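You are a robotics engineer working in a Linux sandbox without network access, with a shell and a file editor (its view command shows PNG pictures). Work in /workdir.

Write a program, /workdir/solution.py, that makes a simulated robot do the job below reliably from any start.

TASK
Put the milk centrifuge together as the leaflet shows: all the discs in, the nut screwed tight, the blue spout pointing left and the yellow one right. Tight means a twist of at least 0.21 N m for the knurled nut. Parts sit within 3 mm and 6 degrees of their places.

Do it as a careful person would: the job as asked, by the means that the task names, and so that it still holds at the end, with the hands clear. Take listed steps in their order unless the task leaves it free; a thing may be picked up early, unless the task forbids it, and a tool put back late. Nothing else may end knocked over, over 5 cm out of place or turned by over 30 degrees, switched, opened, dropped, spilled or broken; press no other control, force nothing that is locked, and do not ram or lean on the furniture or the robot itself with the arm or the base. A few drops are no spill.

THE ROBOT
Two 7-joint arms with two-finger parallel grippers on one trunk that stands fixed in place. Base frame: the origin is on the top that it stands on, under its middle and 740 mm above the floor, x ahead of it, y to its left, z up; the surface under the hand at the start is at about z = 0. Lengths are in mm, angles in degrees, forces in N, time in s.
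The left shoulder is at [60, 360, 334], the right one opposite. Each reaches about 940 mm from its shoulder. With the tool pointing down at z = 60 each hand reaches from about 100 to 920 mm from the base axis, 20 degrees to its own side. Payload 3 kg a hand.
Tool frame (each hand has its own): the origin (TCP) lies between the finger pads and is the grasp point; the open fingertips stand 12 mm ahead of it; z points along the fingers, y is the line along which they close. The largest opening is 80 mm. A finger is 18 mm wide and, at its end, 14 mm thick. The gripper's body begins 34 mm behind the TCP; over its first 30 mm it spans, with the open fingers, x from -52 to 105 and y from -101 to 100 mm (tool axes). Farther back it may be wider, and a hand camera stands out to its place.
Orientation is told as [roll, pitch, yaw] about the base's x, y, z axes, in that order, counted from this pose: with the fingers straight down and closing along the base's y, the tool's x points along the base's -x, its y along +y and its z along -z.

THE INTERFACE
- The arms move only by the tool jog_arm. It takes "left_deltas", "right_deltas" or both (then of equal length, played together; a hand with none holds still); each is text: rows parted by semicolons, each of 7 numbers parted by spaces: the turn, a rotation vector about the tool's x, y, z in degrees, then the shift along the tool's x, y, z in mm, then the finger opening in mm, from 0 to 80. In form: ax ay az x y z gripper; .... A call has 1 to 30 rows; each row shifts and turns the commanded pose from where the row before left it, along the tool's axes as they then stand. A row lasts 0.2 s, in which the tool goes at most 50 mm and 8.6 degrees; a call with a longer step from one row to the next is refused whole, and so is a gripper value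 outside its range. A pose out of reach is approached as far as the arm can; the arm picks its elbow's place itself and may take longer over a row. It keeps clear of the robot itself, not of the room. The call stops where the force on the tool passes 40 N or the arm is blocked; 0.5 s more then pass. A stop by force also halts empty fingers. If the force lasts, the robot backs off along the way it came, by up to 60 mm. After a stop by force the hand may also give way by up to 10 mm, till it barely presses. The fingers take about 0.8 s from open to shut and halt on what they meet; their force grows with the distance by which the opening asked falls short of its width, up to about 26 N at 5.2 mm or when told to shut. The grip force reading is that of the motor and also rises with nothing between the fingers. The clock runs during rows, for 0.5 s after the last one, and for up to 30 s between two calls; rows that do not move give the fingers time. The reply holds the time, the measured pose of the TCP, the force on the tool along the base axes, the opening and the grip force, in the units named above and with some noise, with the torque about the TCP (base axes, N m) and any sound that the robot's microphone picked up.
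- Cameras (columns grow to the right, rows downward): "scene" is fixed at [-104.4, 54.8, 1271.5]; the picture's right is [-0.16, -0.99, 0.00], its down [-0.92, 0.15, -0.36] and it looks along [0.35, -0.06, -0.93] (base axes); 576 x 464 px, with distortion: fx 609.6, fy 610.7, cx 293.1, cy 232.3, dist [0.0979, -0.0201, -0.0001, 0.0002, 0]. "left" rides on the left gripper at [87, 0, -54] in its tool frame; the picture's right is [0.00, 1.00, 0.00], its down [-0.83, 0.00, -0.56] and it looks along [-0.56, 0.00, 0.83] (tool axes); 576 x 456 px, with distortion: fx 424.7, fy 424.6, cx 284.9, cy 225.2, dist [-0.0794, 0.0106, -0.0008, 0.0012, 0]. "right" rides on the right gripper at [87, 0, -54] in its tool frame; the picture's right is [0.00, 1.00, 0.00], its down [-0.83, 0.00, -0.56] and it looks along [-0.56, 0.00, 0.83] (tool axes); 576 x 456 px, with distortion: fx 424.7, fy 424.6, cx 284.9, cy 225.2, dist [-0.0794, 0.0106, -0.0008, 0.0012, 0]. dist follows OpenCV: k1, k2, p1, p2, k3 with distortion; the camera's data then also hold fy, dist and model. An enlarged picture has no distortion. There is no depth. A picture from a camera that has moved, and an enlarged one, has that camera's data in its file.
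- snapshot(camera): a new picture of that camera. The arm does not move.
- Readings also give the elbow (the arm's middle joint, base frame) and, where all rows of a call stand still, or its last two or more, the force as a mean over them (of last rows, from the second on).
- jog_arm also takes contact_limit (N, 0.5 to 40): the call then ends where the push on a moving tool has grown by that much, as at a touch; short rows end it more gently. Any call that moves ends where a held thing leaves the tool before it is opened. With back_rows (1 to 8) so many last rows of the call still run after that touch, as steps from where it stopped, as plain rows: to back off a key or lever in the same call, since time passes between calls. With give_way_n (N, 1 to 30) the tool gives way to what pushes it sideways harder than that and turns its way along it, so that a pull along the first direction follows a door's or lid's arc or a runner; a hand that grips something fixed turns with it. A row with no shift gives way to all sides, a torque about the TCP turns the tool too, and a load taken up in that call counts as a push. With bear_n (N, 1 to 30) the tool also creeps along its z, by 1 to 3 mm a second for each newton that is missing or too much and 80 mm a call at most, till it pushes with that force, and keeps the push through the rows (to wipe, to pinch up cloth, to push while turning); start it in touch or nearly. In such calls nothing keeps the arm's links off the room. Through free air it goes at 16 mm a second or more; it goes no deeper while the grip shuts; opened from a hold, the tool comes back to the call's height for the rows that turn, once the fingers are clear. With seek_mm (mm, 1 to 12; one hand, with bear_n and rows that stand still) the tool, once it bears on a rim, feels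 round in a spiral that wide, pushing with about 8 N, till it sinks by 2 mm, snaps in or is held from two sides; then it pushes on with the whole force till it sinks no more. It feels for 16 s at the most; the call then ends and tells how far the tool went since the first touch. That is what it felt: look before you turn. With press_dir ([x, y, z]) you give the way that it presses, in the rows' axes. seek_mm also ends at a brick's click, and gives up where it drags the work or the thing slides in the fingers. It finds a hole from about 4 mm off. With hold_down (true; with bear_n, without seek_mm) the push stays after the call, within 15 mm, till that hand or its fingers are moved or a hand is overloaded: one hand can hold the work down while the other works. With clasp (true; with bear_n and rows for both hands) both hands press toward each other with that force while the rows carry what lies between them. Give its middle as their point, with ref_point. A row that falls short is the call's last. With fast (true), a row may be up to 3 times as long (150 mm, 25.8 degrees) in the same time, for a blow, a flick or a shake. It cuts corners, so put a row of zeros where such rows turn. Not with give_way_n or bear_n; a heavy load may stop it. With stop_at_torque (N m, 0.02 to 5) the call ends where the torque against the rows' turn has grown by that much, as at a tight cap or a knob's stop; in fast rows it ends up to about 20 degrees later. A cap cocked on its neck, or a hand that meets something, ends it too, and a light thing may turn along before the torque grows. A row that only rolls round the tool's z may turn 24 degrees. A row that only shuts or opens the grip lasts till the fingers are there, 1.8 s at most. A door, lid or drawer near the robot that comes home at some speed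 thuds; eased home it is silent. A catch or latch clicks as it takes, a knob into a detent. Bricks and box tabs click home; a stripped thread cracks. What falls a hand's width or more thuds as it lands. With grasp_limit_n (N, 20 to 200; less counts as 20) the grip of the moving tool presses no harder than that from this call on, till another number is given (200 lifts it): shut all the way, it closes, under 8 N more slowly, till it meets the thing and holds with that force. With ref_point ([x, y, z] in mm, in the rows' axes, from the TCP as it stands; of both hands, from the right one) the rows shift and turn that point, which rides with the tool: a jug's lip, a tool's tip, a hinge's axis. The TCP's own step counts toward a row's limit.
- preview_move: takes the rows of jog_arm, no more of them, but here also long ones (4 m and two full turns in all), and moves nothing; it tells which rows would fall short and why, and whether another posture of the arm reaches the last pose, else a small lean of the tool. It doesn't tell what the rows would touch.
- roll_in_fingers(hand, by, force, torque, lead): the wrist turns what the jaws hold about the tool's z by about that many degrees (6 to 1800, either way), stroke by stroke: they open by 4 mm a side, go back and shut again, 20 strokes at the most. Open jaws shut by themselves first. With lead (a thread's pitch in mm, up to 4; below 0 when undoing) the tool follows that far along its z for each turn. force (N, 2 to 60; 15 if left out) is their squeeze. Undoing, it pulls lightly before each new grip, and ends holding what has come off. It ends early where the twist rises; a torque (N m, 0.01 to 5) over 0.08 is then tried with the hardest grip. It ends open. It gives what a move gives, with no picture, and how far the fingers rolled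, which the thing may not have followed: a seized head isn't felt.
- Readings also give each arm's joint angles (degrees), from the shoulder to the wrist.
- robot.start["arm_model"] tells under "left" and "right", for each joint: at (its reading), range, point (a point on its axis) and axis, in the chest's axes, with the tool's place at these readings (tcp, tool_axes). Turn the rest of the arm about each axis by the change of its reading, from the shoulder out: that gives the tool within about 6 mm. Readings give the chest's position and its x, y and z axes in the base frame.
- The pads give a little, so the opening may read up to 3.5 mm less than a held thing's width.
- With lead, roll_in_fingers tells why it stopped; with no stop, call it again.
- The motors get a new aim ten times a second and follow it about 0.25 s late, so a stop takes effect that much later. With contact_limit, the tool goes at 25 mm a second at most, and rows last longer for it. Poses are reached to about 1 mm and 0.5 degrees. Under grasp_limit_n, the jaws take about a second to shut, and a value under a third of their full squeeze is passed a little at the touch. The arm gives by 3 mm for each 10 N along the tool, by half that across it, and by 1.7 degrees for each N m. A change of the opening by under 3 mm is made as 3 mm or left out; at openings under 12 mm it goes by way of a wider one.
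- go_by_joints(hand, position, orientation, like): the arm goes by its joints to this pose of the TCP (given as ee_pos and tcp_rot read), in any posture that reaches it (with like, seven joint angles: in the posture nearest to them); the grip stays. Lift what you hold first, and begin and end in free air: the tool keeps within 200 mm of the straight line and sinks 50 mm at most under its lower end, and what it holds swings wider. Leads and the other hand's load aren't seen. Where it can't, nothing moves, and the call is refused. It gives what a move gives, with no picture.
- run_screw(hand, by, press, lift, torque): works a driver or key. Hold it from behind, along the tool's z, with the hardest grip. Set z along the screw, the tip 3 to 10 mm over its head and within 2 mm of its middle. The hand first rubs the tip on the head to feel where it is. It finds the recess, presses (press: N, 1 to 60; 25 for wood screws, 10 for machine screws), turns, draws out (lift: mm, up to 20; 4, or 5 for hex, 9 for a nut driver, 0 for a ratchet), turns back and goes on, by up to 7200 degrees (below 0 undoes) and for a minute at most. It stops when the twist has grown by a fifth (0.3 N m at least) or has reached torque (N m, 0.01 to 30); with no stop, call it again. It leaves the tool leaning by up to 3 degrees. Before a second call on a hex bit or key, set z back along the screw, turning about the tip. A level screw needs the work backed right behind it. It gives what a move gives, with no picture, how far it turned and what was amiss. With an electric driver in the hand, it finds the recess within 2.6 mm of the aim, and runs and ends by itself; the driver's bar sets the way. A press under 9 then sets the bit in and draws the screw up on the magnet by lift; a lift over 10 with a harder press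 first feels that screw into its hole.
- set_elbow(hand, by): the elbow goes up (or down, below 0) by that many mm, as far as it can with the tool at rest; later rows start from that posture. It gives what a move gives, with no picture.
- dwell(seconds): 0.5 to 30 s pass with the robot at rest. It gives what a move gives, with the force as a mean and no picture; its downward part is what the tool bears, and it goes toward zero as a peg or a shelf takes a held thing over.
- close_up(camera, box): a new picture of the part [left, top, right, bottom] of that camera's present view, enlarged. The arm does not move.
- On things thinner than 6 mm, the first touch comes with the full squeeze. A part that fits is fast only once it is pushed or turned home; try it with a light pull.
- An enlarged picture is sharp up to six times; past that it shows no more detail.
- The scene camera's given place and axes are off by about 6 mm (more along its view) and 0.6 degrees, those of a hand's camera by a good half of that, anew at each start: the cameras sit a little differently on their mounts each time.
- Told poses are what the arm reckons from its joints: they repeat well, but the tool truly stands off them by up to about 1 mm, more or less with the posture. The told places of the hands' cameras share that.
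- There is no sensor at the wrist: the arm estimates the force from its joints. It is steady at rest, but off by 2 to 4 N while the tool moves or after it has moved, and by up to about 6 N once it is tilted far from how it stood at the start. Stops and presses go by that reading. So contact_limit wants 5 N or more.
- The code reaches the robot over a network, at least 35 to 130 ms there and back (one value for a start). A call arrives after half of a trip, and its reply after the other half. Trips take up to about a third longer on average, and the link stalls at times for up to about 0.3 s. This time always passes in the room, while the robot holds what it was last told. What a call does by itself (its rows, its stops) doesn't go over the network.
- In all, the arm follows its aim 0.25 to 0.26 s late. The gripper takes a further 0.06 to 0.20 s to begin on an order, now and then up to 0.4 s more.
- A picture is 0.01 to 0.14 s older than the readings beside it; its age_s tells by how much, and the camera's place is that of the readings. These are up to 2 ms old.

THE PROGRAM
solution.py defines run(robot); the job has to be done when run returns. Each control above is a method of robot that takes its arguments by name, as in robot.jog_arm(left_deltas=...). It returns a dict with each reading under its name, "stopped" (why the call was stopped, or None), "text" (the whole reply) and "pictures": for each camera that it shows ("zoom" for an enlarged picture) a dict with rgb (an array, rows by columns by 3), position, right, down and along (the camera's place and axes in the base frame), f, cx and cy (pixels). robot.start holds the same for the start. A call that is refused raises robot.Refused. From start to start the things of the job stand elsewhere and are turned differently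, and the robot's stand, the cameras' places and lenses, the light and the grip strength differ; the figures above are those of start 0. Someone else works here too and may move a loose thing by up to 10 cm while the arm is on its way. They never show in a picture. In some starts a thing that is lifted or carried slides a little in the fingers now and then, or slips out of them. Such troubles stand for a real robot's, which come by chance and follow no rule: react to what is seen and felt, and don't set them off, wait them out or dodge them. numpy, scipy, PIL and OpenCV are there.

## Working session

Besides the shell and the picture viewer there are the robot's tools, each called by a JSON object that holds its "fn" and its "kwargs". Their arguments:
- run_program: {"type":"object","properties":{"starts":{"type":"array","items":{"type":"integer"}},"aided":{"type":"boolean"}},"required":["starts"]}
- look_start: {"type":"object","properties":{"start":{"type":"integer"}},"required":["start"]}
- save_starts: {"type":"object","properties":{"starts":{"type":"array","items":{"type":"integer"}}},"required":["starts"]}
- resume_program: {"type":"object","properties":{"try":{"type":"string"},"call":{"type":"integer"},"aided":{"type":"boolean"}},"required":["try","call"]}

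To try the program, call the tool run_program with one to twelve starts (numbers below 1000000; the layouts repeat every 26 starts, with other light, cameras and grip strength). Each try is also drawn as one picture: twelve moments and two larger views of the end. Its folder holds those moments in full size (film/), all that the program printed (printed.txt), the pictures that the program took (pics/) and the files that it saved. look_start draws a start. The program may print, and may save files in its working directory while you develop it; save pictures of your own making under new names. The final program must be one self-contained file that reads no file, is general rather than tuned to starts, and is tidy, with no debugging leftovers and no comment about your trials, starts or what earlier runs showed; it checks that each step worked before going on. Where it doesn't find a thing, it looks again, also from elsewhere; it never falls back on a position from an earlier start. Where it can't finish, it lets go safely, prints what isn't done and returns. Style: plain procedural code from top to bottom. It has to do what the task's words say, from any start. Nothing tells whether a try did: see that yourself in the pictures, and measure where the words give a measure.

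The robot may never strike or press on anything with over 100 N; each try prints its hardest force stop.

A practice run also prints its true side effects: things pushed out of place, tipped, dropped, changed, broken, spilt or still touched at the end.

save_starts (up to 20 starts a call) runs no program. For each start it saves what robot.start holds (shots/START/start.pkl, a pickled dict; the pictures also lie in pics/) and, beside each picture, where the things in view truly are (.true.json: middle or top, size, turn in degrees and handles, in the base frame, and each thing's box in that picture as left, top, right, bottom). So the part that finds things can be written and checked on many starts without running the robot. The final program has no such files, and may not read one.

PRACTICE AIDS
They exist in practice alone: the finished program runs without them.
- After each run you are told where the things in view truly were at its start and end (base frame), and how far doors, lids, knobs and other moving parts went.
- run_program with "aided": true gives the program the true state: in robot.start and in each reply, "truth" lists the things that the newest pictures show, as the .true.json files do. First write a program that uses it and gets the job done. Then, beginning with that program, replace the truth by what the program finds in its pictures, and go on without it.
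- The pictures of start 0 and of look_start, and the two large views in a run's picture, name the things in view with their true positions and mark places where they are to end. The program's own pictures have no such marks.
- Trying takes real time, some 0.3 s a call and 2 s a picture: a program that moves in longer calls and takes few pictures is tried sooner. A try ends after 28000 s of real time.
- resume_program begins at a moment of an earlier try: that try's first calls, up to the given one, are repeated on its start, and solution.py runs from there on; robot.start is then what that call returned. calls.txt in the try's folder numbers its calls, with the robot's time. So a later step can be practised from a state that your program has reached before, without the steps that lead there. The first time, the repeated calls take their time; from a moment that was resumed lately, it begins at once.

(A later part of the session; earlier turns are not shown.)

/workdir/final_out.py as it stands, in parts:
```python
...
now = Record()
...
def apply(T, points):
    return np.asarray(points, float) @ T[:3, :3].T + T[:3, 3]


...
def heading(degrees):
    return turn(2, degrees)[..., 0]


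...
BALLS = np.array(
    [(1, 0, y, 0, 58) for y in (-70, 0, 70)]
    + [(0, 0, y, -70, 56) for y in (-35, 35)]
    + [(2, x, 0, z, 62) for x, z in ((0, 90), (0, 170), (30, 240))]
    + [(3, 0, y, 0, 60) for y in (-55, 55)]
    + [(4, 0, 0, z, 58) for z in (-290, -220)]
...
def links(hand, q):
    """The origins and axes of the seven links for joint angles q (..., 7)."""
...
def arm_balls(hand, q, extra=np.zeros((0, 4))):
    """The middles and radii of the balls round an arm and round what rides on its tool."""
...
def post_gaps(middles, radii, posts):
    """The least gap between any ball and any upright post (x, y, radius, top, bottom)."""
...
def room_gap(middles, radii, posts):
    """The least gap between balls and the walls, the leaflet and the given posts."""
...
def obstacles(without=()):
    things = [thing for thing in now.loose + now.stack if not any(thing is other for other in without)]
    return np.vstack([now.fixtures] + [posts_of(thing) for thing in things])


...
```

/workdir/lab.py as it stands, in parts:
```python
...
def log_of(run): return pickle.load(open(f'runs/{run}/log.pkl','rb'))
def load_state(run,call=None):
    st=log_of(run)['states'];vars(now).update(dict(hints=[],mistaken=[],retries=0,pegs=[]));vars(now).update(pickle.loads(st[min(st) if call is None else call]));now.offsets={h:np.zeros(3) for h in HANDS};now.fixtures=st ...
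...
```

{"fn": "run_program", "kwargs": {"starts": [121,109,117,118,119,120,122,123,130,131,132,133]}}

```text
start 121: the program ran to its end; ended at 1127 s after 882 calls; force stops 0; side effects: none; picture: runs/048_start121/film.png
truly, at the start (base frame, mm): bowl base middle [517.0, 155.0, 28.0], turned -73.0 degrees; rubber ring middle [345.0, 635.0, 4.0], turned -13.0 degrees; feed cone middle [236.0, 336.0, 24.0], turned 93.0 degrees; cone disc middle [194.0, 488.0, 7.0], turned 180.0 degrees; cone disc middle [333.0, 429.0, 25.0], turned -92.0 degrees; cone disc middle [330.0, 348.0, 25.0], turned -92.0 degrees; cone disc middle [328.0, 266.0, 25.0], turned -92.0 degrees; cone disc middle [417.0, 509.0, 25.0], turned -92.0 degrees; cone disc middle [415.0, 427.0, 25.0], turned -92.0 degrees; cone disc middle [412.0, 345.0, 25.0], turned -92.0 degrees; brass top disc middle [410.0, 263.0, 29.0], turned -92.0 degrees; bowl hood middle [551.0, 403.0, 26.0], turned -42.0 degrees; skim milk spout middle [237.0, -62.0, 26.0], turned 114.0 degrees; cream spout middle [200.0, -324.0, 19.0], turned -103.0 degrees; float chamber middle [435.0, -84.0, 21.0], turned 177.0 degrees; red float middle [279.0, -478.0, 8.0], turned 69.0 degrees
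truly, at the end (base frame, mm): skim milk spout middle [311.0, 128.0, 98.0], turned -90.0 degrees; cream spout middle [310.0, 73.0, 137.0], turned -89.0 degrees; milk bowl middle [309.0, 100.0, 222.0], turned 144.0 degrees; tap plug middle [310.0, 99.0, 237.0], turned 90.0 degrees
missing []
Setback: the left arm finds no way.
The centrifuge is put together.

start 109: the program ran to its end; ended at 1795 s after 1269 calls; force stops 1, the hardest at 40 N; side effects: none; picture: runs/048_start109/film.png
truly, at the start (base frame, mm): bowl base middle [462.0, 275.0, 28.0], turned 99.0 degrees; rubber ring middle [447.0, 658.0, 4.0], turned -20.0 degrees; feed cone middle [585.0, 485.0, 24.0], turned -61.0 degrees; cone disc middle [236.0, 545.0, 25.0], turned -86.0 degrees; cone disc middle [242.0, 463.0, 25.0], turned -86.0 degrees; cone disc middle [248.0, 381.0, 25.0], turned -86.0 degrees; cone disc middle [294.0, 185.0, 12.0], turned 109.0 degrees; cone disc middle [318.0, 550.0, 25.0], turned -86.0 degrees; cone disc middle [324.0, 469.0, 25.0], turned -86.0 degrees; cone disc middle [378.0, 365.0, 13.0], turned -171.0 degrees; brass top disc middle [408.0, 172.0, 11.0], turned 153.0 degrees; bowl hood middle [470.0, 485.0, 26.0], turned -124.0 degrees; skim milk spout middle [218.0, -92.0, 26.0], turned -102.0 degrees; cream spout middle [265.0, -319.0, 19.0], turned -73.0 degrees; float chamber middle [416.0, -95.0, 21.0], turned -64.0 degrees; red float middle [302.0, -451.0, 8.0], turned -8.0 degrees
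truly, at the end (base frame, mm): skim milk spout middle [310.0, 128.0, 98.0], turned -90.0 degrees; cream spout middle [310.0, 72.0, 137.0], turned -91.0 degrees; float chamber middle [310.0, 100.0, 171.0], turned -63.0 degrees; milk bowl middle [309.0, 101.0, 222.0], turned -9.0 degrees; tap plug middle [309.0, 100.0, 237.0], turned -90.0 degrees
missing []
Setback: the hood does not come up.
534|687|1106 SOUND heard: thud
Setback: the right arm was stopped on its way: stopped (right hand): the held thing left the tool; the commanded pose is now the measured one.
Setback: the nut does not come up.
Setback: no hand gets to the nut.
1075|1560|2681 SOUND heard: thud
Setback: the right arm was stopped on its way: stopped (right hand): the held thing left the tool; the commanded pose is now the measured one.
The centrifuge is put together.

start 117: the program ran to its end; ended at 1304 s after 991 calls; force stops 0; side effects: none; picture: runs/048_start117/film.png
truly, at the start (base frame, mm): bowl base middle [453.0, 220.0, 28.0], turned -81.0 degrees; rubber ring middle [541.0, 397.0, 4.0], turned -2.0 degrees; feed cone middle [453.0, 407.0, 24.0], turned 79.0 degrees; cone disc middle [202.0, 490.0, 11.0], turned -40.0 degrees; cone disc middle [248.0, 363.0, 25.0], turned -82.0 degrees; cone disc middle [258.0, 282.0, 25.0], turned -82.0 degrees; cone disc middle [282.0, 142.0, 11.0], turned 112.0 degrees; cone disc middle [370.0, 500.0, 11.0], turned 99.0 degrees; cone disc middle [329.0, 374.0, 25.0], turned -82.0 degrees; cone disc middle [340.0, 293.0, 25.0], turned -82.0 degrees; brass top disc middle [351.0, 212.0, 29.0], turned -82.0 degrees; bowl hood middle [647.0, 436.0, 26.0], turned -14.0 degrees; skim milk spout middle [204.0, -193.0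, 26.0], turned 42.0 degrees; cream spout middle [255.0, -406.0, 19.0], turned -32.0 degrees; float chamber middle [475.0, 53.0, 21.0], turned 0.0 degrees; red float middle [412.0, -149.0, 8.0], turned 77.0 degrees
truly, at the end (base frame, mm): skim milk spout middle [310.0, 29.0, 98.0], turned -90.0 degrees; cream spout middle [310.0, -28.0, 137.0], turned -91.0 degrees; milk bowl middle [310.0, 0.0, 222.0], turned -70.0 degrees; tap plug middle [310.0, -1.0, 237.0], turned 90.0 degrees
missing []
Setback: the disc is not where it was.
The centrifuge is put together.

start 118: the program ran to its end; ended at 1223 s after 899 calls; force stops 0; side effects: none; picture: runs/048_start118/film.png
truly, at the start (base frame, mm): bowl base middle [418.0, 52.0, 28.0], turned -45.0 degrees; rubber ring middle [522.0, 164.0, 4.0], turned 102.0 degrees; feed cone middle [519.0, 41.0, 24.0], turned 95.0 degrees; cone disc middle [355.0, 499.0, 7.0], turned -116.0 degrees; cone disc middle [277.0, 324.0, 25.0], turned -92.0 degrees; cone disc middle [275.0, 242.0, 25.0], turned -92.0 degrees; cone disc middle [273.0, 160.0, 25.0], turned -92.0 degrees; cone disc middle [483.0, 390.0, 7.0], turned -141.0 degrees; cone disc middle [359.0, 322.0, 25.0], turned -92.0 degrees; cone disc middle [357.0, 240.0, 25.0], turned -92.0 degrees; brass top disc middle [355.0, 158.0, 29.0], turned -92.0 degrees; bowl hood middle [509.0, 300.0, 26.0], turned 0.0 degrees; skim milk spout middle [284.0, -184.0, 26.0], turned -83.0 degrees; cream spout middle [218.0, -369.0, 19.0], turned -76.0 degrees; float chamber middle [433.0, -166.0, 21.0], turned -91.0 degrees; red float middle [513.0, -451.0, 8.0], turned -10.0 degrees
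truly, at the end (base frame, mm): bowl hood middle [310.0, 0.0, 122.0], turned -60.0 degrees; skim milk spout middle [311.0, 27.0, 98.0], turned -90.0 degrees; cream spout middle [309.0, -27.0, 137.0], turned -92.0 degrees; float chamber middle [310.0, 1.0, 171.0], turned -56.0 degrees; milk bowl middle [310.0, 0.0, 222.0], turned -120.0 degrees; tap plug middle [311.0, 0.0, 237.0], turned 91.0 degrees; knurled nut middle [310.0, 0.0, 155.0], turned -140.0 degrees
missing []
828|1127|1803 SOUND the right forearm leant on something, up to 8 N
829|1128|1810 SOUND the right forearm leant on something, up to 10 N
The centrifuge is put together.

start 119: the program ran to its end; ended at 1144 s after 907 calls; force stops 0; side effects: none; picture: runs/048_start119/film.png
truly, at the start (base frame, mm): bowl base middle [494.0, -168.0, 28.0], turned 103.0 degrees; rubber ring middle [459.0, 442.0, 4.0], turned -74.0 degrees; feed cone middle [537.0, 240.0, 24.0], turned -114.0 degrees; cone disc middle [229.0, 335.0, 7.0], turned -146.0 degrees; cone disc middle [211.0, 189.0, 7.0], turned 56.0 degrees; cone disc middle [299.0, 149.0, 25.0], turned -90.0 degrees; cone disc middle [299.0, 67.0, 25.0], turned -90.0 degrees; cone disc middle [381.0, 313.0, 25.0], turned -90.0 degrees; cone disc middle [381.0, 231.0, 25.0], turned -90.0 degrees; cone disc middle [381.0, 149.0, 25.0], turned -90.0 degrees; brass top disc middle [381.0, 67.0, 29.0], turned -90.0 degrees; bowl hood middle [662.0, 246.0, 26.0], turned 26.0 degrees; skim milk spout middle [193.0, -244.0, 26.0], turned 26.0 degrees; float chamber middle [697.0, -433.0, 21.0], turned 29.0 degrees; milk bowl middle [421.0, -470.0, 36.0], turned -96.0 degrees; tap plug middle [558.0, -14.0, 41.0], turned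 -70.0 degrees
truly, at the end (base frame, mm): bowl base middle [310.0, -101.0, 110.0], turned 18.0 degrees; rubber ring middle [310.0, -101.0, 92.0], turned -66.0 degrees; bowl hood middle [309.0, -100.0, 122.0], turned -35.0 degrees; skim milk spout middle [309.0, -71.0, 98.0], turned -90.0 degrees; cream spout middle [311.0, -128.0, 137.0], turned -88.0 degrees; milk bowl middle [310.0, -100.0, 222.0], turned -66.0 degrees; tap plug middle [310.0, -100.0, 237.0], turned -90.0 degrees; knurled nut middle [310.0, -100.0, 155.0], turned -175.0 degrees
missing []
Setback: the nut has tipped in the fingers.
The centrifuge is put together.

start 120: the program ran to its end; ended at 1176 s after 910 calls; force stops 0; side effects: none; picture: runs/048_start120/film.png
truly, at the start (base frame, mm): bowl base middle [474.0, 185.0, 28.0], turned -138.0 degrees; rubber ring middle [469.0, 518.0, 4.0], turned 135.0 degrees; feed cone middle [641.0, 470.0, 24.0], turned -66.0 degrees; cone disc middle [232.0, 381.0, 25.0], turned -88.0 degrees; cone disc middle [235.0, 299.0, 25.0], turned -88.0 degrees; cone disc middle [238.0, 217.0, 25.0], turned -88.0 degrees; cone disc middle [208.0, 65.0, 7.0], turned -126.0 degrees; cone disc middle [475.0, 382.0, 7.0], turned -20.0 degrees; cone disc middle [317.0, 301.0, 25.0], turned -88.0 degrees; cone disc middle [320.0, 219.0, 25.0], turned -88.0 degrees; brass top disc middle [414.0, 63.0, 11.0], turned -19.0 degrees; bowl hood middle [642.0, 369.0, 26.0], turned -60.0 degrees; skim milk spout middle [226.0, -169.0, 26.0], turned 8.0 degrees; cream spout middle [375.0, -396.0, 19.0], turned 23.0 degrees; float chamber middle [390.0, -149.0, 21.0], turned -58.0 degrees; red float middle [335.0, -563.0, 8.0],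 turned -157.0 degrees
truly, at the end (base frame, mm): bowl hood middle [310.0, 0.0, 122.0], turned -120.0 degrees; skim milk spout middle [311.0, 28.0, 98.0], turned -90.0 degrees; cream spout middle [310.0, -28.0, 137.0], turned -91.0 degrees; float chamber middle [310.0, -1.0, 171.0], turned -59.0 degrees; milk bowl middle [310.0, -1.0, 222.0], turned 24.0 degrees; tap plug middle [310.0, 0.0, 237.0], turned -90.0 degrees; knurled nut middle [310.0, 0.0, 155.0], turned -150.0 degrees
missing []
Setback: no hand gets to the disc.
The centrifuge is put together.

start 122: the program ran to its end; ended at 1559 s after 1149 calls; force stops 0; side effects: none; picture: runs/048_start122/film.png
truly, at the start (base frame, mm): bowl base middle [518.0, -66.0, 28.0], turned -32.0 degrees; rubber ring middle [607.0, 144.0, 4.0], turned -145.0 degrees; feed cone middle [535.0, -203.0, 24.0], turned 173.0 degrees; cone disc middle [144.0, 215.0, 7.0], turned -105.0 degrees; cone disc middle [169.0, 77.0, 11.0], turned 35.0 degrees; cone disc middle [185.0, -40.0, 12.0], turned -64.0 degrees; cone disc middle [248.0, -126.0, 12.0], turned 78.0 degrees; cone disc middle [300.0, 181.0, 25.0], turned -85.0 degrees; cone disc middle [307.0, 99.0, 25.0], turned -85.0 degrees; cone disc middle [314.0, 17.0, 25.0], turned -85.0 degrees; brass top disc middle [321.0, -64.0, 29.0], turned -85.0 degrees; bowl hood middle [388.0, 314.0, 26.0], turned 88.0 degrees; skim milk spout middle [241.0, -373.0, 26.0], turned -10.0 degrees; cream spout middle [174.0, -637.0, 19.0], turned 61.0 degrees; float chamber middle [432.0, -368.0, 21.0], turned -120.0 degrees; red float middle [573.0, -513.0, 8.0], turned 67.0 degrees
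truly, at the end (base frame, mm): skim milk spout middle [310.0, -172.0, 98.0], turned -90.0 degrees; cream spout middle [309.0, -228.0, 137.0], turned -90.0 degrees; milk bowl middle [310.0, -200.0, 222.0], turned 28.0 degrees; tap plug middle [310.0, -199.0, 237.0], turned -89.0 degrees
missing []
Setback: the yellow spout points 3 degrees off.
Setback: the chamber is not where it was.
Setback: the tank does not come up.
The centrifuge is put together.

start 123: the program ran to its end; ended at 1270 s after 941 calls; force stops 1, the hardest at 40 N; side effects: none; picture: runs/048_start123/film.png
truly, at the start (base frame, mm): bowl base middle [546.0, 81.0, 28.0], turned -103.0 degrees; rubber ring middle [639.0, 324.0, 4.0], turned 11.0 degrees; feed cone middle [639.0, 146.0, 24.0], turned -87.0 degrees; cone disc middle [219.0, 272.0, 7.0], turned -18.0 degrees; cone disc middle [352.0, 235.0, 25.0], turned -90.0 degrees; cone disc middle [352.0, 153.0, 25.0], turned -90.0 degrees; cone disc middle [352.0, 71.0, 25.0], turned -90.0 degrees; cone disc middle [433.0, 318.0, 25.0], turned -90.0 degrees; cone disc middle [434.0, 236.0, 25.0], turned -90.0 degrees; cone disc middle [434.0, 154.0, 25.0], turned -90.0 degrees; brass top disc middle [434.0, 72.0, 29.0], turned -90.0 degrees; bowl hood middle [334.0, 436.0, 26.0], turned 180.0 degrees; skim milk spout middle [122.0, -191.0, 26.0], turned -11.0 degrees; cream spout middle [236.0, -428.0, 19.0], turned 175.0 degrees; float chamber middle [483.0, -58.0, 21.0], turned -6.0 degrees; red float middle [467.0, -625.0, 8.0], turned 81.0 degrees
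truly, at the end (base frame, mm): skim milk spout middle [310.0, -72.0, 98.0], turned -90.0 degrees; cream spout middle [310.0, -127.0, 137.0], turned -90.0 degrees; float chamber middle [309.0, -99.0, 171.0], turned 83.0 degrees; milk bowl middle [310.0, -100.0, 222.0], turned -58.0 degrees; tap plug middle [309.0, -100.0, 237.0], turned -90.0 degrees
missing []
Setback: the yellow spout points 3 degrees off.
The centrifuge is put together.

start 130: the program ran to its end; ended at 1230 s after 963 calls; force stops 1, the hardest at 40 N; side effects: none; picture: runs/048_start130/film.png
truly, at the start (base frame, mm): bowl base middle [509.0, 9.0, 28.0], turned 114.0 degrees; rubber ring middle [610.0, 452.0, 4.0], turned 41.0 degrees; feed cone middle [534.0, 327.0, 24.0], turned -1.0 degrees; cone disc middle [215.0, 288.0, 7.0], turned 165.0 degrees; cone disc middle [299.0, 231.0, 25.0], turned -90.0 degrees; cone disc middle [299.0, 149.0, 25.0], turned -90.0 degrees; cone disc middle [259.0, 22.0, 11.0], turned 141.0 degrees; cone disc middle [381.0, 313.0, 25.0], turned -90.0 degrees; cone disc middle [381.0, 231.0, 25.0], turned -90.0 degrees; cone disc middle [381.0, 149.0, 25.0], turned -90.0 degrees; brass top disc middle [397.0, -3.0, 11.0], turned -42.0 degrees; bowl hood middle [558.0, 217.0, 26.0], turned -132.0 degrees; skim milk spout middle [207.0, -313.0, 26.0], turned -69.0 degrees; cream spout middle [205.0, -540.0, 19.0], turned -143.0 degrees; float chamber middle [445.0, -184.0, 21.0], turned -143.0 degrees; red float middle [616.0, -505.0, 8.0], turned 138.0 degrees
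truly, at the end (base frame, mm): bowl base middle [310.0, -100.0, 110.0], turned 133.0 degrees; rubber ring middle [310.0, -100.0, 92.0], turned -26.0 degrees; bowl hood middle [310.0, -100.0, 122.0], turned 167.0 degrees; skim milk spout middle [311.0, -72.0, 98.0], turned -90.0 degrees; cream spout middle [310.0, -128.0, 137.0], turned -91.0 degrees; float chamber middle [311.0, -100.0, 171.0], turned -114.0 degrees; milk bowl middle [311.0, -99.0, 222.0], turned -54.0 degrees; tap plug middle [311.0, -99.0, 237.0], turned 90.0 degrees; knurled nut middle [310.0, -100.0, 155.0], turned 32.0 degrees
missing []
The centrifuge is put together.

start 131: the program ran to its end; ended at 1223 s after 927 calls; force stops 0; side effects: none; picture: runs/048_start131/film.png
truly, at the start (base frame, mm): bowl base middle [601.0, 212.0, 28.0], turned 103.0 degrees; rubber ring middle [530.0, 384.0, 4.0], turned -89.0 degrees; cone disc middle [290.0, 416.0, 7.0], turned 139.0 degrees; cone disc middle [313.0, 188.0, 25.0], turned -89.0 degrees; cone disc middle [315.0, 106.0, 25.0], turned -89.0 degrees; cone disc middle [316.0, 24.0, 25.0], turned -89.0 degrees; cone disc middle [393.0, 272.0, 25.0], turned -89.0 degrees; cone disc middle [395.0, 190.0, 25.0], turned -89.0 degrees; cone disc middle [397.0, 108.0, 25.0], turned -89.0 degrees; brass top disc middle [398.0, 26.0, 29.0], turned -89.0 degrees; bowl hood middle [506.0, 248.0, 26.0], turned -90.0 degrees; skim milk spout middle [343.0, -226.0, 26.0], turned -15.0 degrees; cream spout middle [128.0, -498.0, 19.0], turned 179.0 degrees; float chamber middle [514.0, 67.0, 21.0], turned -173.0 degrees; red float middle [295.0, -380.0, 8.0], turned -88.0 degrees; milk bowl middle [492.0, -438.0,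 36.0], turned 92.0 degrees
truly, at the end (base frame, mm): skim milk spout middle [310.0, -72.0, 98.0], turned -91.0 degrees; cream spout middle [310.0, -127.0, 137.0], turned -92.0 degrees; float chamber middle [310.0, -100.0, 171.0], turned -174.0 degrees; red float middle [310.0, -100.0, 177.0], turned -59.0 degrees; milk bowl middle [310.0, -100.0, 222.0], turned 123.0 degrees; tap plug middle [310.0, -99.0, 237.0], turned 90.0 degrees
missing []
The centrifuge is put together.

start 132: the program ran to its end; ended at 1054 s after 814 calls; force stops 0; side effects: none; picture: runs/048_start132/film.png
truly, at the start (base frame, mm): bowl base middle [521.0, 61.0, 28.0], turned 174.0 degrees; rubber ring middle [432.0, 502.0, 4.0], turned -95.0 degrees; feed cone middle [568.0, 224.0, 24.0], turned -85.0 degrees; cone disc middle [249.0, 401.0, 12.0], turned 0.0 degrees; cone disc middle [290.0, 298.0, 25.0], turned -95.0 degrees; cone disc middle [283.0, 216.0, 25.0], turned -95.0 degrees; cone disc middle [277.0, 135.0, 25.0], turned -95.0 degrees; cone disc middle [378.0, 373.0, 25.0], turned -95.0 degrees; cone disc middle [371.0, 291.0, 25.0], turned -95.0 degrees; cone disc middle [365.0, 210.0, 25.0], turned -95.0 degrees; brass top disc middle [391.0, 55.0, 11.0], turned 77.0 degrees; bowl hood middle [622.0, 388.0, 26.0], turned 70.0 degrees; cream spout middle [282.0, -369.0, 19.0], turned 7.0 degrees; float chamber middle [409.0, -185.0, 21.0], turned 29.0 degrees; red float middle [381.0, -562.0, 8.0], turned -164.0 degrees; milk bowl middle [482.0, -360.0, 36.0], turned -4.0 degrees
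truly, at the end (base frame, mm): bowl hood middle [309.0, 0.0, 122.0], turned 9.0 degrees; skim milk spout middle [310.0, 29.0, 98.0], turned -89.0 degrees; cream spout middle [310.0, -28.0, 137.0], turned -90.0 degrees; float chamber middle [310.0, 0.0, 171.0], turned 26.0 degrees; milk bowl middle [310.0, 0.0, 222.0], turned -5.0 degrees; tap plug middle [311.0, 0.0, 237.0], turned 91.0 degrees; knurled nut middle [310.0, 0.0, 155.0], turned 167.0 degrees
missing []
The centrifuge is put together.

start 133: the program ran to its end; ended at 1281 s after 963 calls; force stops 0; side effects: none; picture: runs/048_start133/film.png
truly, at the start (base frame, mm): bowl base middle [510.0, -100.0, 28.0], turned -102.0 degrees; rubber ring middle [560.0, 157.0, 4.0], turned 85.0 degrees; feed cone middle [547.0, 266.0, 24.0], turned 54.0 degrees; cone disc middle [275.0, 387.0, 11.0], turned -179.0 degrees; cone disc middle [248.0, 302.0, 11.0], turned 147.0 degrees; cone disc middle [281.0, 205.0, 25.0], turned -109.0 degrees; cone disc middle [255.0, 127.0, 25.0], turned -109.0 degrees; cone disc middle [411.0, 334.0, 25.0], turned -109.0 degrees; cone disc middle [385.0, 256.0, 25.0], turned -109.0 degrees; cone disc middle [404.0, 125.0, 11.0], turned 84.0 degrees; brass top disc middle [328.0, 23.0, 11.0], turned -132.0 degrees; bowl hood middle [532.0, 39.0, 26.0], turned 88.0 degrees; skim milk spout middle [231.0, -186.0, 26.0], turned 179.0 degrees; cream spout middle [267.0, -348.0, 19.0], turned -160.0 degrees; float chamber middle [443.0, -287.0, 21.0], turned 108.0 degrees; red float middle [159.0, -571.0, 8.0], turned 121.0 degrees
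truly, at the end (base frame, mm): bowl hood middle [310.0, -101.0, 122.0], turned 58.0 degrees; skim milk spout middle [311.0, -72.0, 98.0], turned -91.0 degrees; cream spout middle [309.0, -127.0, 137.0], turned -91.0 degrees; float chamber middle [310.0, -100.0, 171.0], turned -163.0 degrees; milk bowl middle [310.0, -100.0, 222.0], turned -163.0 degrees; tap plug middle [310.0, -100.0, 237.0], turned 88.0 degrees; knurled nut middle [310.0, -100.0, 155.0], turned -159.0 degrees
missing []
The centrifuge is put together.
```

```bash
cd /workdir; grep -n -B14 -A14 "leant" runs/048_start118/notes.txt | cut -c1-200; sed -n 822,833p runs/048_start118/calls.txt | cut -c1-260; grep -l "leant" runs/*/notes.txt
```

```text
488-809|1104|1770 in hand tank same 0.40 slid 0.41 [-0.1 -0.3  0.2] [0.5 0.  0. ] 3.10 of 0.41
489-809|1104|1770 under [  0.    1.3 168.3] 0.00
490-812|1109|1779    lower stopped in row 5 (right hand): the force on the tool changed 2.43
491-812|1109|1779 lowered [ 0.5  0.8 -0.1] home 0.00 [1.9, 1.5, 2.1]
492-816|1113|1787 seated tank [0.8 0.5 0.7] tilt 0.12 yaw -0.00 0.56 off [0.8 0.5 0.7] 0.56
493-816|1113|1787    level [0.7 0.6 0.4] 0.53
494-816|1113|1787 RIGHT
495-816|1113|1787 ===== tap
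496-818|1116|1792    review tap 0.45 1.95
497-818|1116|1792 plan tap right [-10.6  27.6  46.4 122.1 -30.   42.2 -44. ] pitch 0 span 14 96.64 68.44
498-822|1121|1796 measured tap [522.7 -29.9   0.3] [-1.3  2.   0.3] tilt 0.00 0.54
499-822|1121|1796    level [522.7 -29.7   0.1] 0.53
500-824|1122|1798 measured tap [522.8 -29.5  -0.4] [ 0.1  0.2 -0.4] tilt 0.00 0.59
501-824|1122|1798    level [522.8 -29.7   0. ] 0.59
502:828|1127|1803 SOUND the right forearm leant on something, up to 8 N
503-828|1127|1803    lower  1.27
504-828|1127|1803 down [0.5 0.3 1.3] [1.3, -1.2, 2.2]
505:829|1128|1810 SOUND the right forearm leant on something, up to 10 N
506-829|1128|1810 shut 13.30 42.90 [2.4, -1.3, 2.8]
507-830|1128|1811 gripped [ 0.3 -0.  79.2] [-0.3  0.1  0.1] 0.51 free [ 0.7 -0.1 -0.9] [0.2 0.7 0. ] 0.56
508-833|1132|1815 in hand tap same 0.61 slid 0.61 [-0.2 -0.   0.1] [ 0.1 -0.1  0. ] 13.30 of 0.56
509-833|1132|1815 place tap [ 44.4 -20.8   9.9 135.    3.7  65.5 -39. ] 54.33
510-838|1140|1827 in hand tap same 0.33 slid 0.35 [-0.5 -0.   0.7] [0.2 0.1 0. ] 13.30 of 0.56
511-840|1142|1830 in hand tap same 0.51 slid 0.52 [-0.4  0.   0.4] [-0.1 -0.3  0. ] 13.30 of 0.56
512-840|1142|1830 under [ -1.1   0.8 186. ] 0.41
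513-846|1148|1842    lower stopped in row 4 (right hand): the force on the tool changed 3.56
514-846|1148|1842 lowered [-0.2  0.6  1.1] home 0.00 [2.2, -0.3, 1.9]
515-850|1153|1848 seated tap [-0.8  1.2  2.2] tilt 0.52 yaw 0.99 0.56 off [-0.8  1.2  2.2] 0.56
516-850|1153|1848    level [-1.   1.8  0.1] 0.44
517-850|1153|1848 RIGHT
518-850|1153|1848 ===== press
519-856|1161|1857 touch 7.90 [1.8, -0.3, 2.0]
822 1121.2 s snapshot
823 1122.4 s jog_arm
824 1122.5 s snapshot
825 1123.5 s jog_arm
826 1124.4 s jog_arm
827 1125.2 s jog_arm
828 1126.7 s jog_arm
829 1128.3 s jog_arm
830 1128.5 s snapshot
831 1130.4 s jog_arm
832 1131.6 s jog_arm
833 1131.8 s snapshot
runs/048_start118/notes.txt
```

```bash
cd /workdir && for s in 121 109 117 119 120 122 123 130; do echo "--- $s"; grep -E "SETBACK|WRONG|SOUND|STOPPED|make room|search gives|end gaps" runs/048_start$s/notes.txt | grep -v "torque grew" | cut -c1-170; done
```

```text
--- 121
369|482|804 SETBACK the left arm finds no way
--- 109
386|505|827    end gaps [17.6  0.3 41.6 35.1 42.7 78.7]
477|613|999 STOPPED jog_arm stopped in row 3 (left hand): the held thing left the tool; the commanded pose is now the measured one
477|613|999 SETBACK the hood does not come up
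482|624|1019    search gives [480.5 504.2   0. ] 0 0.48
534|687|1106 STOPPED go_by_joints stopped (right hand): the held thing left the tool; the commanded pose is now the measured one
534|687|1106 SOUND heard: thud
534|687|1106 SETBACK the right arm was stopped on its way: stopped (right hand): the held thing left the tool; the commanded pose is now the measured one
539|696|1119    search gives [ 565.6 -226.     0. ] 0 0.44
585|748|1171 STOPPED jog_arm stopped in row 3 (right hand): the held thing left the tool; the commanded pose is now the measured one
585|748|1171 SETBACK the nut does not come up
592|765|1193    search gives [ 619.4 -224.9    9.7] 99 0.29
602|788|1221    search gives [ 239.5 -359.9   27.3] 118 0.32
610|807|1240    search gives [ 261.3 -227.6   21.3] 108 0.22
641|882|1324 SETBACK no hand gets to the nut
666|940|1384    search gives [ 263.5 -230.7   12.8] 90 0.26
683|982|1426    search gives [ 269.8 -226.8   14. ] 106 0.24
691|1001|1447    search gives [ 217.9 -233.2   14.7] 112 0.22
698|1019|1467    search gives [ 616.9 -239.2   10.7] 83 0.32
700|1023|1474    search gives [ 617.3 -238.9   10.1] 82 0.32
797|1181|1687 STOPPED jog_arm stopped in row 4 (right hand): the force on the tool passed its limit at 40 N (the readings are from after the
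1075|1560|2681 STOPPED go_by_joints stopped (right hand): the held thing left the tool; the commanded pose is now the measured one
1075|1560|2681 SOUND heard: thud
1075|1560|2681 SETBACK the right arm was stopped on its way: stopped (right hand): the held thing left the tool; the commanded pose is now the measured one
1082|1574|2697    search gives [ 324.2 -463.8    0. ] 0 0.34
1122|1625|2761 make room tap -31.48
1140|1645|2784    end gaps [156.8  -0.   23.1 152.6  48.6  63. ]
--- 117
437|580|915 SETBACK the disc is not where it was
444|594|930    search gives [328.5 375.4  21.2] 14 0.38
--- 119
513|632|1058 SETBACK the nut has tipped in the fingers
--- 120
377|479|845 SETBACK no hand gets to the disc
386|497|865    search gives [207.5  64.5  -0.5] 1 0.37
--- 122
2|3|2    end gaps [137.4  -9.6 407.4 171.   41.7 422.1]
38|55|319 make room disc 7.84
865|1144|2045 SETBACK the yellow spout points 3 degrees off
911|1214|2116 SETBACK the chamber is not where it was
918|1230|2136    search gives [ 476.8 -305.8    0. ] 0 0.42
1000|1336|2253 STOPPED jog_arm stopped in row 6 (right hand): the held thing left the tool; the commanded pose is now the measured one
1000|1336|2253 SETBACK the tank does not come up
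1005|1346|2265    search gives [ 436.9 -545.7    0. ] 0 0.34
--- 123
425|567|897 STOPPED jog_arm stopped in row 1 (left hand): the force on the tool passed its limit at 40 N (the readings are from after the 
717|982|1592 SETBACK the yellow spout points 3 degrees off
--- 130
492|612|1001 STOPPED jog_arm stopped in row 2 (left hand): the force on the tool passed its limit at 40 N (the readings are from after the 
```

```bash
cd /workdir && cat > t85.py <<'E'
from lab import *
run='048_start118';L=log_of(run);load_state(run,816)
q=[e for e in L['views'] if e['call']==830][0]['joints'];print(q)
m,r=arm_balls('right',q);posts=obstacles([t for t in now.loose])
g=np.array([post_gaps(m[i:i+1],r[i:i+1],posts) for i in range(len(m))])
for i in np.argsort(g)[:6]: print(BALLS[i],m[i],round(float(g[i]),1))
o,A=links('right',q)
T=now.stack[-1].pose;rim=apply(T,75*heading(np.arange(0,360,5))+72*Z)
for k in (4,5):
    loc=(rim-o[k])@A[k];d=np.hypot(loc[:,0],loc[:,1]);print(k,loc[np.argsort(d)[:5]])
print([ (round(float(room_gap(m[i:i+1],r[i:i+1],posts[:1])),1)) for i in range(len(m))])
E
python3 t85.py; ls runs/048_start118/film; grep -n -B12 -A6 "finds no way" runs/048_start121/notes.txt | cut -c1-250;  grep -n -B8 -A12 "no hand gets" runs/048_start120/notes.txt | grep -v review | cut -c1-250
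```

```text
[ -3.6  34.5  38.  121.2 -36.6  35.9 -39.2]
[ 4.  0. 75.  0. 52.] [412.6 -69.1 286. ] 3.8
[   6.    0.   72. -120.   26.] [450.7 -41.7 199.1] 45.2
[  6.   0.  80. -85.  23.] [442.9 -43.  164.1] 48.4
[  4.   0.  80. -70.  40.] [ 387.7 -102.2  342.6] 59.7
[  6.   0.  80. -55.  23.] [443.  -43.  134.1] 65.8
[ 4.  0.  0.  0. 52.] [ 477.7 -106.4  286.1] 74.4
4 [[  8.3 123.1  27.9]
 [  3.  123.4  31.8]
 [ 13.6 123.4  24.1]
 [ -2.2 124.2  35.6]
 [ 18.9 124.3  20.3]]
5 [[ -3.1 123.4  27.5]
 [ -9.6 123.1  27.5]
 [  3.4 124.3  27.5]
 [-16.2 123.4  27.5]
 [  9.8 125.7  27.5]]
[209.6, 279.5, 349.3, 246.5, 316.4, 272.3, 269.4, 284.2, 268.6, 358.6, 363.1, 318.8, 224.6, 180.2, 347.7, 292.6, 127.8, 185.5, 224.0, 169.6, 148.7, 130.1, 113.8, 69.6, 163.1, 35.4, 49.4, 63.4, 77.3, 91.3, 105.3, 118.4, 131.3, 113.2, 131.2, 108.0, 131.1, 104.8, 116.4, 106.3, 131.3, 91.6, 102.1, 117.3]
00_0s.png
01_36s.png
02_106s.png
03_152s.png
04_210s.png
05_296s.png
06_408s.png
07_561s.png
08_771s.png
09_905s.png
10_1060s.png
11_1223s.png
241-366|482|801 refused left [ -13.4   -2.4   -2.9  160.6  112.1  -19.1 -167.9] [ -6.    9.2  -3.6 150.1 114.4  -1.6  71. ]
242-366|482|802 refused left [ -13.4   -2.4   -2.9  160.6  112.1  -19.1 -167.9] [ -9.7   3.4  -3.2 155.3 113.2 -10.4 -48.5]
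243-366|482|802 refused left [ -13.4   -2.4   -2.9  160.6  112.1  -19.1 -167.9] [ -11.5    0.5   -3.1  158.   112.7  -14.7 -108.2]
244-367|482|802 every row is in reach
245-367|482|802 refused left [ -13.4   -2.4   -2.9  160.6  112.1  -19.1 -167.9] [ -6.    9.2  -3.6 150.1 114.4  -1.6  71. ]
246-367|482|803 refused left [ -13.4   -2.4   -2.9  160.6  112.1  -19.1 -167.9] [ -9.7   3.4  -3.2 155.3 113.2 -10.4 -48.5]
247-367|482|803 refused left [ -13.4   -2.4   -2.9  160.6  112.1  -19.1 -167.9] [ -11.5    0.5   -3.1  158.   112.7  -14.7 -108.2]
248-368|482|803 every row is in reach
249-368|482|803 refused left [ -13.4   -2.4   -2.9  160.6  112.1  -19.1 -167.9] [ -6.    9.2  -3.6 150.1 114.4  -1.6  71. ]
250-368|482|804 refused left [ -13.4   -2.4   -2.9  160.6  112.1  -19.1 -167.9] [ -9.7   3.4  -3.2 155.3 113.2 -10.4 -48.5]
251-368|482|804 refused left [ -13.4   -2.4   -2.9  160.6  112.1  -19.1 -167.9] [ -11.5    0.5   -3.1  158.   112.7  -14.7 -108.2]
252-369|482|804 every row is in reach
253:369|482|804 SETBACK the left arm finds no way
254-370|485|809 aside disc [417.2 508.7  18.3] -150.00 78.97 [  3.9  18.3   7.9  -3.1 -21.9  25.  270.4]
255-370|485|812 refused left [  -9.9   -9.1  -11.5  153.2  136.3  -26.6 -199.4] [ -6.    9.2  -3.6 150.1 114.4  -1.6  71. ]
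256-370|485|812 refused left [  -9.9   -9.1  -11.5  153.2  136.3  -26.6 -199.4] [ -7.9   0.   -7.5 151.6 125.3 -14.1 -64.2]
257-371|490|815 refused left [ -15.9   -4.4   -3.2  151.9  133.2  -20.  -134.3] [ -7.9   0.   -7.5 151.6 125.3 -14.1 -64.2]
258-372|490|815 every row is in reach
259-372|490|815 refused left [ -15.9   -4.4   -3.2  151.9  133.2  -20.  -134.3] [ -6.    9.2  -3.6 150.1 114.4  -1.6  71. ]
227-370|471|822 in hand disc same 0.53 slid 0.58 [-0. -0.  0.] [0.1 0.5 0. ] 56.10 of 0.54
228-370|471|822 under [  0.2   0.2 109. ] 0.57
229-373|475|838    lower  0.60
230-373|475|838 lowered [0.1 0.1 6.1] home 5.49 [0.0, 1.6, 2.0]
231-377|479|845 seated disc [ 0.   0.8 -0.7] tilt 0.57 yaw 0.00 0.41 off [ 0.1  0.9 -0.8] 0.41
232-377|479|845    level [-0.   0.7 -0.1] 0.37
233-377|479|845 RIGHT
234-377|479|845 ===== disc
235:377|479|845 SETBACK no hand gets to the disc
236-378|482|847 ===== disc
237-386|497|862 search [207.7  65.5] ['disc'] 1 disc [207.3  64.4  -0.7] 2 0.37
238-386|497|865    search gives [207.5  64.5  -0.5] 1 0.37
240-391|510|876 plan disc left [-36.9  52.   79.3 159.6 -82.8  50.8  41. ] pitch 0 span 58 75.66 10.67
241-398|523|887 measured disc [207.8  64.3  -1.1] [ 0.4 -0.3 -0.7] tilt 0.67 0.49
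242-398|523|887    level [207.7  64.6  -0.3] 0.42
243-400|524|888 measured disc [207.6  64.5  -1. ] [-0.2 -0.  -0.6] tilt 0.70 0.44
244-400|524|888    level [207.5  64.6  -0.6] 0.40
245-405|529|892    lower stopped in row 4 (left hand): the force on the tool changed  2.52
246-405|529|892 down [0.1 0.2 2.5] [-0.7, 1.0, 0.1]
247-406|531|894 shut 55.80 44.80 [-0.8, 0.9, 0.3]
```

```bash
cd /workdir && grep -B7 -A4 "passed its limit" runs/048_start{109,123,130}/notes.txt | grep -v review | cut -d- -f2- | cut -c1-190; sed -n '/^585|/,/^76[0-9]|/p' runs/048_start109/notes.txt | grep -v review | cut -c1-170 | head -60
```

```text
782|1167|1663 shut 28.50 25.80 [1.1, 0.6, 0.5]
783|1167|1664 gripped [ 0.6  0.4 13.7] [-0.4  0.2 -0. ] 0.50 free [-0.9 -0.   0.5] [ 0.1 -0.6 -0. ] 0.50
786|1170|1669 in hand nut same 0.48 slid 0.48 [-0.3  0.   0.1] [-0.2 -0.3  0. ] 28.50 of 0.50
786|1170|1669 place nut [  63.5    6.4   -2.   131.6    0.5   42.1 -134. ] 53.80
789|1175|1677 in hand nut same 0.48 slid 0.46 [ 0.1  0.1 -0.1] [-0.1 -0.   0. ] 28.50 of 0.50
791|1176|1679 in hand nut same 0.49 slid 0.48 [-0.1  0.1  0.1] [-0. -0.  0.] 28.50 of 0.50
791|1176|1679 under [ 0.3  0.5 95.5] 0.45
runs/048_start109/notes.txt:797|1181|1687 STOPPED jog_arm stopped in row 4 (right hand): the force on the tool passed its limit at 40 N (the readings are from after the
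797|1181|1687    lower stopped in row 4 (right hand): the force on the tool passed  4.18
797|1181|1687 lowered [ 0.  -0.7 10.2] home 10.00 [1.2, -0.2, -0.5]
798|1181|1687 in hand nut same 0.19 slid 0.47 [-0.4  0.1  0.5] [ 0.4 -3.  -0. ] 28.50 of 0.50
801|1186|1696 pulled 0.10 [5.7, 6.6, -14.4]
-
411|552|885 plan brass disc left [ 26.7  11.7  10.2 142.8  -4.8  25.7  -4. ] pitch 0 span 36 98.07 8.08
415|557|889 measured brass disc [434.5  71.8  17. ] [ 0.1 -0.  -1.3] tilt 0.22 0.55
415|557|889    level [434.1  72.1  18. ] 0.47
417|558|891 measured brass disc [434.7  71.7  16.8] [ 0.6 -0.5 -1.2] tilt 0.27 0.57
417|558|891    level [434.1  72.1  17.5] 0.45
424|566|896    lower  -1.00
424|566|896 down [-0.1  0.8 -1. ] [-1.7, -1.1, -0.6]
runs/048_start123/notes.txt:425|567|897 STOPPED jog_arm stopped in row 1 (left hand): the force on the tool passed its limit at 40 N (the readings are from after the 
425|567|897 shut 34.50 30.00 [-2.3, 1.0, -3.0]
426|567|898 gripped [-0.3 -0.4 27.3] [ 0.5 -0.1 -0.3] 0.57 free [-0.2  0.1  0.1] [-0.2 -0.2 -0. ] 0.58
429|570|904 in hand brass disc same 0.59 slid 0.59 [-0.1  0.   0.1] [-0.  -0.2 -0. ] 34.50 of 0.58
429|570|904 place brass disc [ 25.8   6.2  35.8 131.   -5.7  44.1  -9. ] 55.19
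-
481|601|991 plan brass disc left [ 40.4  17.3   6.2 138.1  -5.2  24.6 -39. ] pitch 0 span 36 97.20 20.98
485|605|995 measured brass disc [397.3  -3.5  -1.6] [-0.4 -0.2 -0.3] tilt 0.23 0.64
485|605|995    level [397.3  -2.9  -0.5] 0.51
487|606|997 measured brass disc [397.2  -3.4  -1.6] [-0.2 -0.5 -1.1] tilt 0.20 0.66
487|606|997    level [397.2  -3.1  -1.1] 0.55
491|611|1000    lower  -0.41
491|611|1000 down [-0.2 -0.  -0.4] [-0.6, -0.5, 0.3]
runs/048_start130/notes.txt:492|612|1001 STOPPED jog_arm stopped in row 2 (left hand): the force on the tool passed its limit at 40 N (the readings are from after the 
492|612|1001 shut 34.40 36.90 [0.9, 0.3, 0.1]
493|612|1002 gripped [-0.5  0.1 27.1] [ 0.4 -0.1 -0.3] 0.63 free [-0.   0.   0.1] [-0.1  0.1 -0. ] 0.63
496|615|1009 in hand brass disc same 0.60 slid 0.61 [-0.2 -0.1  0.1] [ 0.1 -0.2  0. ] 34.40 of 0.63
496|615|1009 place brass disc [ 22.2   6.6  39.4 130.9  -6.4  44.3 -54. ] 54.82
585|748|1171 STOPPED jog_arm stopped in row 3 (right hand): the held thing left the tool; the commanded pose is now the measured one
585|748|1171 SETBACK the nut does not come up
586|750|1173 ===== nut
592|765|1189 search [ 750.5 -220.4] ['nut'] 1 nut [ 618.8 -227.5    8.9] 87 0.23
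592|765|1193    search gives [ 619.4 -224.9    9.7] 99 0.29
602|788|1218 search [ 620.5 -350.4] ['nut'] 1 nut [ 278.6 -377.1    0. ] 0 0.22
602|788|1221    search gives [ 239.5 -359.9   27.3] 118 0.32
610|807|1237 search [ 250.  -380.1] ['nut'] 1 nut [ 273.2 -229.3   20.6] 109 0.40
610|807|1240    search gives [ 261.3 -227.6   21.3] 108 0.22
616|822|1251 search [ 250.  -380.1] ['nut'] 1 nut [ 230.7 -232.7   19.1] 106 0.39
625|843|1274 search [ 250.  -140.1] ['nut'] 1 nut [ 207.  -336.9   18.4] 109 0.28
641|882|1324 SETBACK no hand gets to the nut
641|882|1324 ===== nut
648|897|1338 search [ 239.5 -359.9] ['nut'] 1 nut [ 271.9 -229.3   19.5] 106 0.35
654|911|1351 search [ 239.5 -359.9] ['nut'] 1 nut [ 213.3 -246.7   17.6] 101 0.29
660|927|1369 search [ 369.5 -359.9] ['nut'] 1 nut [ 203.  -253.2   22.8] 114 0.33
666|940|1381 search [ 369.5 -359.9] ['nut'] 1 nut [ 280.  -234.5   17.3] 100 0.33
666|940|1384    search gives [ 263.5 -230.7   12.8] 90 0.26
673|955|1394 search [ 369.5 -359.9] ['nut'] 1 nut [ 190.  -295.6   18.7] 104 0.27
678|969|1410 search [ 239.5 -229.9] ['nut'] 1 nut [ 319.8 -277.4   17.3] 99 0.33
683|982|1424 search [ 109.5 -359.9] ['nut'] 1 nut [ 239.  -233.    16.3] 99 0.35
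683|982|1426    search gives [ 269.8 -226.8   14. ] 106 0.24
689|997|1437 search [ 239.5 -489.9] ['nut'] 1 nut [ 211.1 -244.6   20.8] 111 0.35
691|1001|1444 search [ 239.5 -489.9] ['nut'] 1 nut [ 229.9 -230.2   24.1] 118 0.32
691|1001|1447    search gives [ 217.9 -233.2   14.7] 112 0.22
698|1019|1464 search [ 520.  -380.1] ['nut'] 1 nut [ 615.2 -242.1   16.3] 88 0.41
698|1019|1467    search gives [ 616.9 -239.2   10.7] 83 0.32
700|1023|1471 search [ 520.  -380.1] ['nut'] 1 nut [ 644.7 -240.8   19.8] 107 0.24
700|1023|1474    search gives [ 617.3 -238.9   10.1] 82 0.32
705|1036|1486 search [ 250.  -140.1] ['nut'] 1 nut [ 213.4 -344.7   18.3] 109 0.29
707|1041|1493 search [ 250.  -140.1] ['nut'] 1 nut [ 196.3 -317.5   15. ] 95 0.22
726|1086|1549 plan nut right [  0.4  25.6  11.2 124.8   4.2  27.   21. ] pitch 0 span 14.00 44.88 67.98
730|1090|1552 measured nut [ 620.9 -240.6   10. ] [ 4.  -1.4 -0.7] tilt 87.74 0.29
732|1092|1553 measured nut [ 620.2 -241.    11.8] [-0.7 -0.4  1.8] tilt 87.88 0.31
738|1098|1558    lower  0.44
738|1098|1558 down [0.2 0.  0.4] [-0.3, -0.1, 2.0]
739|1100|1560 shut 13.90 25.40 [-0.8, -0.4, 2.8]
740|1100|1561 gripped [ 2.5 -6.9 17.2] [-2.1  0.8 -0.1] 0.40 free [-0.   0.1  0. ] [ 0.   0.  -0.3] 0.37
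743|1103|1568 in hand nut same 0.36 slid 0.43 [-2.2 -0.1 -0.9] [ 1.3 -6.2  0. ] 13.90 of 0.37
743|1103|1572 meeting 38.44 [443.6 -12.3 246.7] [ -4.1  20.7  24.2 126.7  73.   86.   56. ] [  -5.9   21.7   18.3  122.8   67.4   91.8 -189. ] [ 0.9 -0.9 16.9]
748|1116|1598    offered [ 1.2 -3.8  1.2] [ 3.1 -1.   3.7] 0.34
750|1119|1604    offered [ 0.1  0.7 -0.2] [-1.2  0.1 -2.5] 0.33
751|1121|1608    reached [-0.2  0.   0.2]
752|1123|1611 shut 29.10 25.80 [1.0, -3.1, 1.3]
753|1123|1612 gripped [-9.6 -0.4 13.9] [ 1.  -0.5  0.1] 0.18 free [-0.2  0.  -0.1] [-0.1 -1.  -0.1] 0.20
756|1130|1622 aside nut [520.   19.9   0. ] -60.00 80.80 [  46.8   19.7  -20.9  -24.5 -113.5  -14.1  155.5]
757|1133|1626 refused left [ -15.6   18.6   37.5  128.    71.7   80.3 -186.6] [ 46.1  31.9   1.4 104.  -38.2  74.  -37. ]
761|1139|1636 in hand nut same 0.40 slid 0.42 [-0.2  0.3  0.4] [ 0.1 -0.6  0.1] 28.50 of 0.20
```

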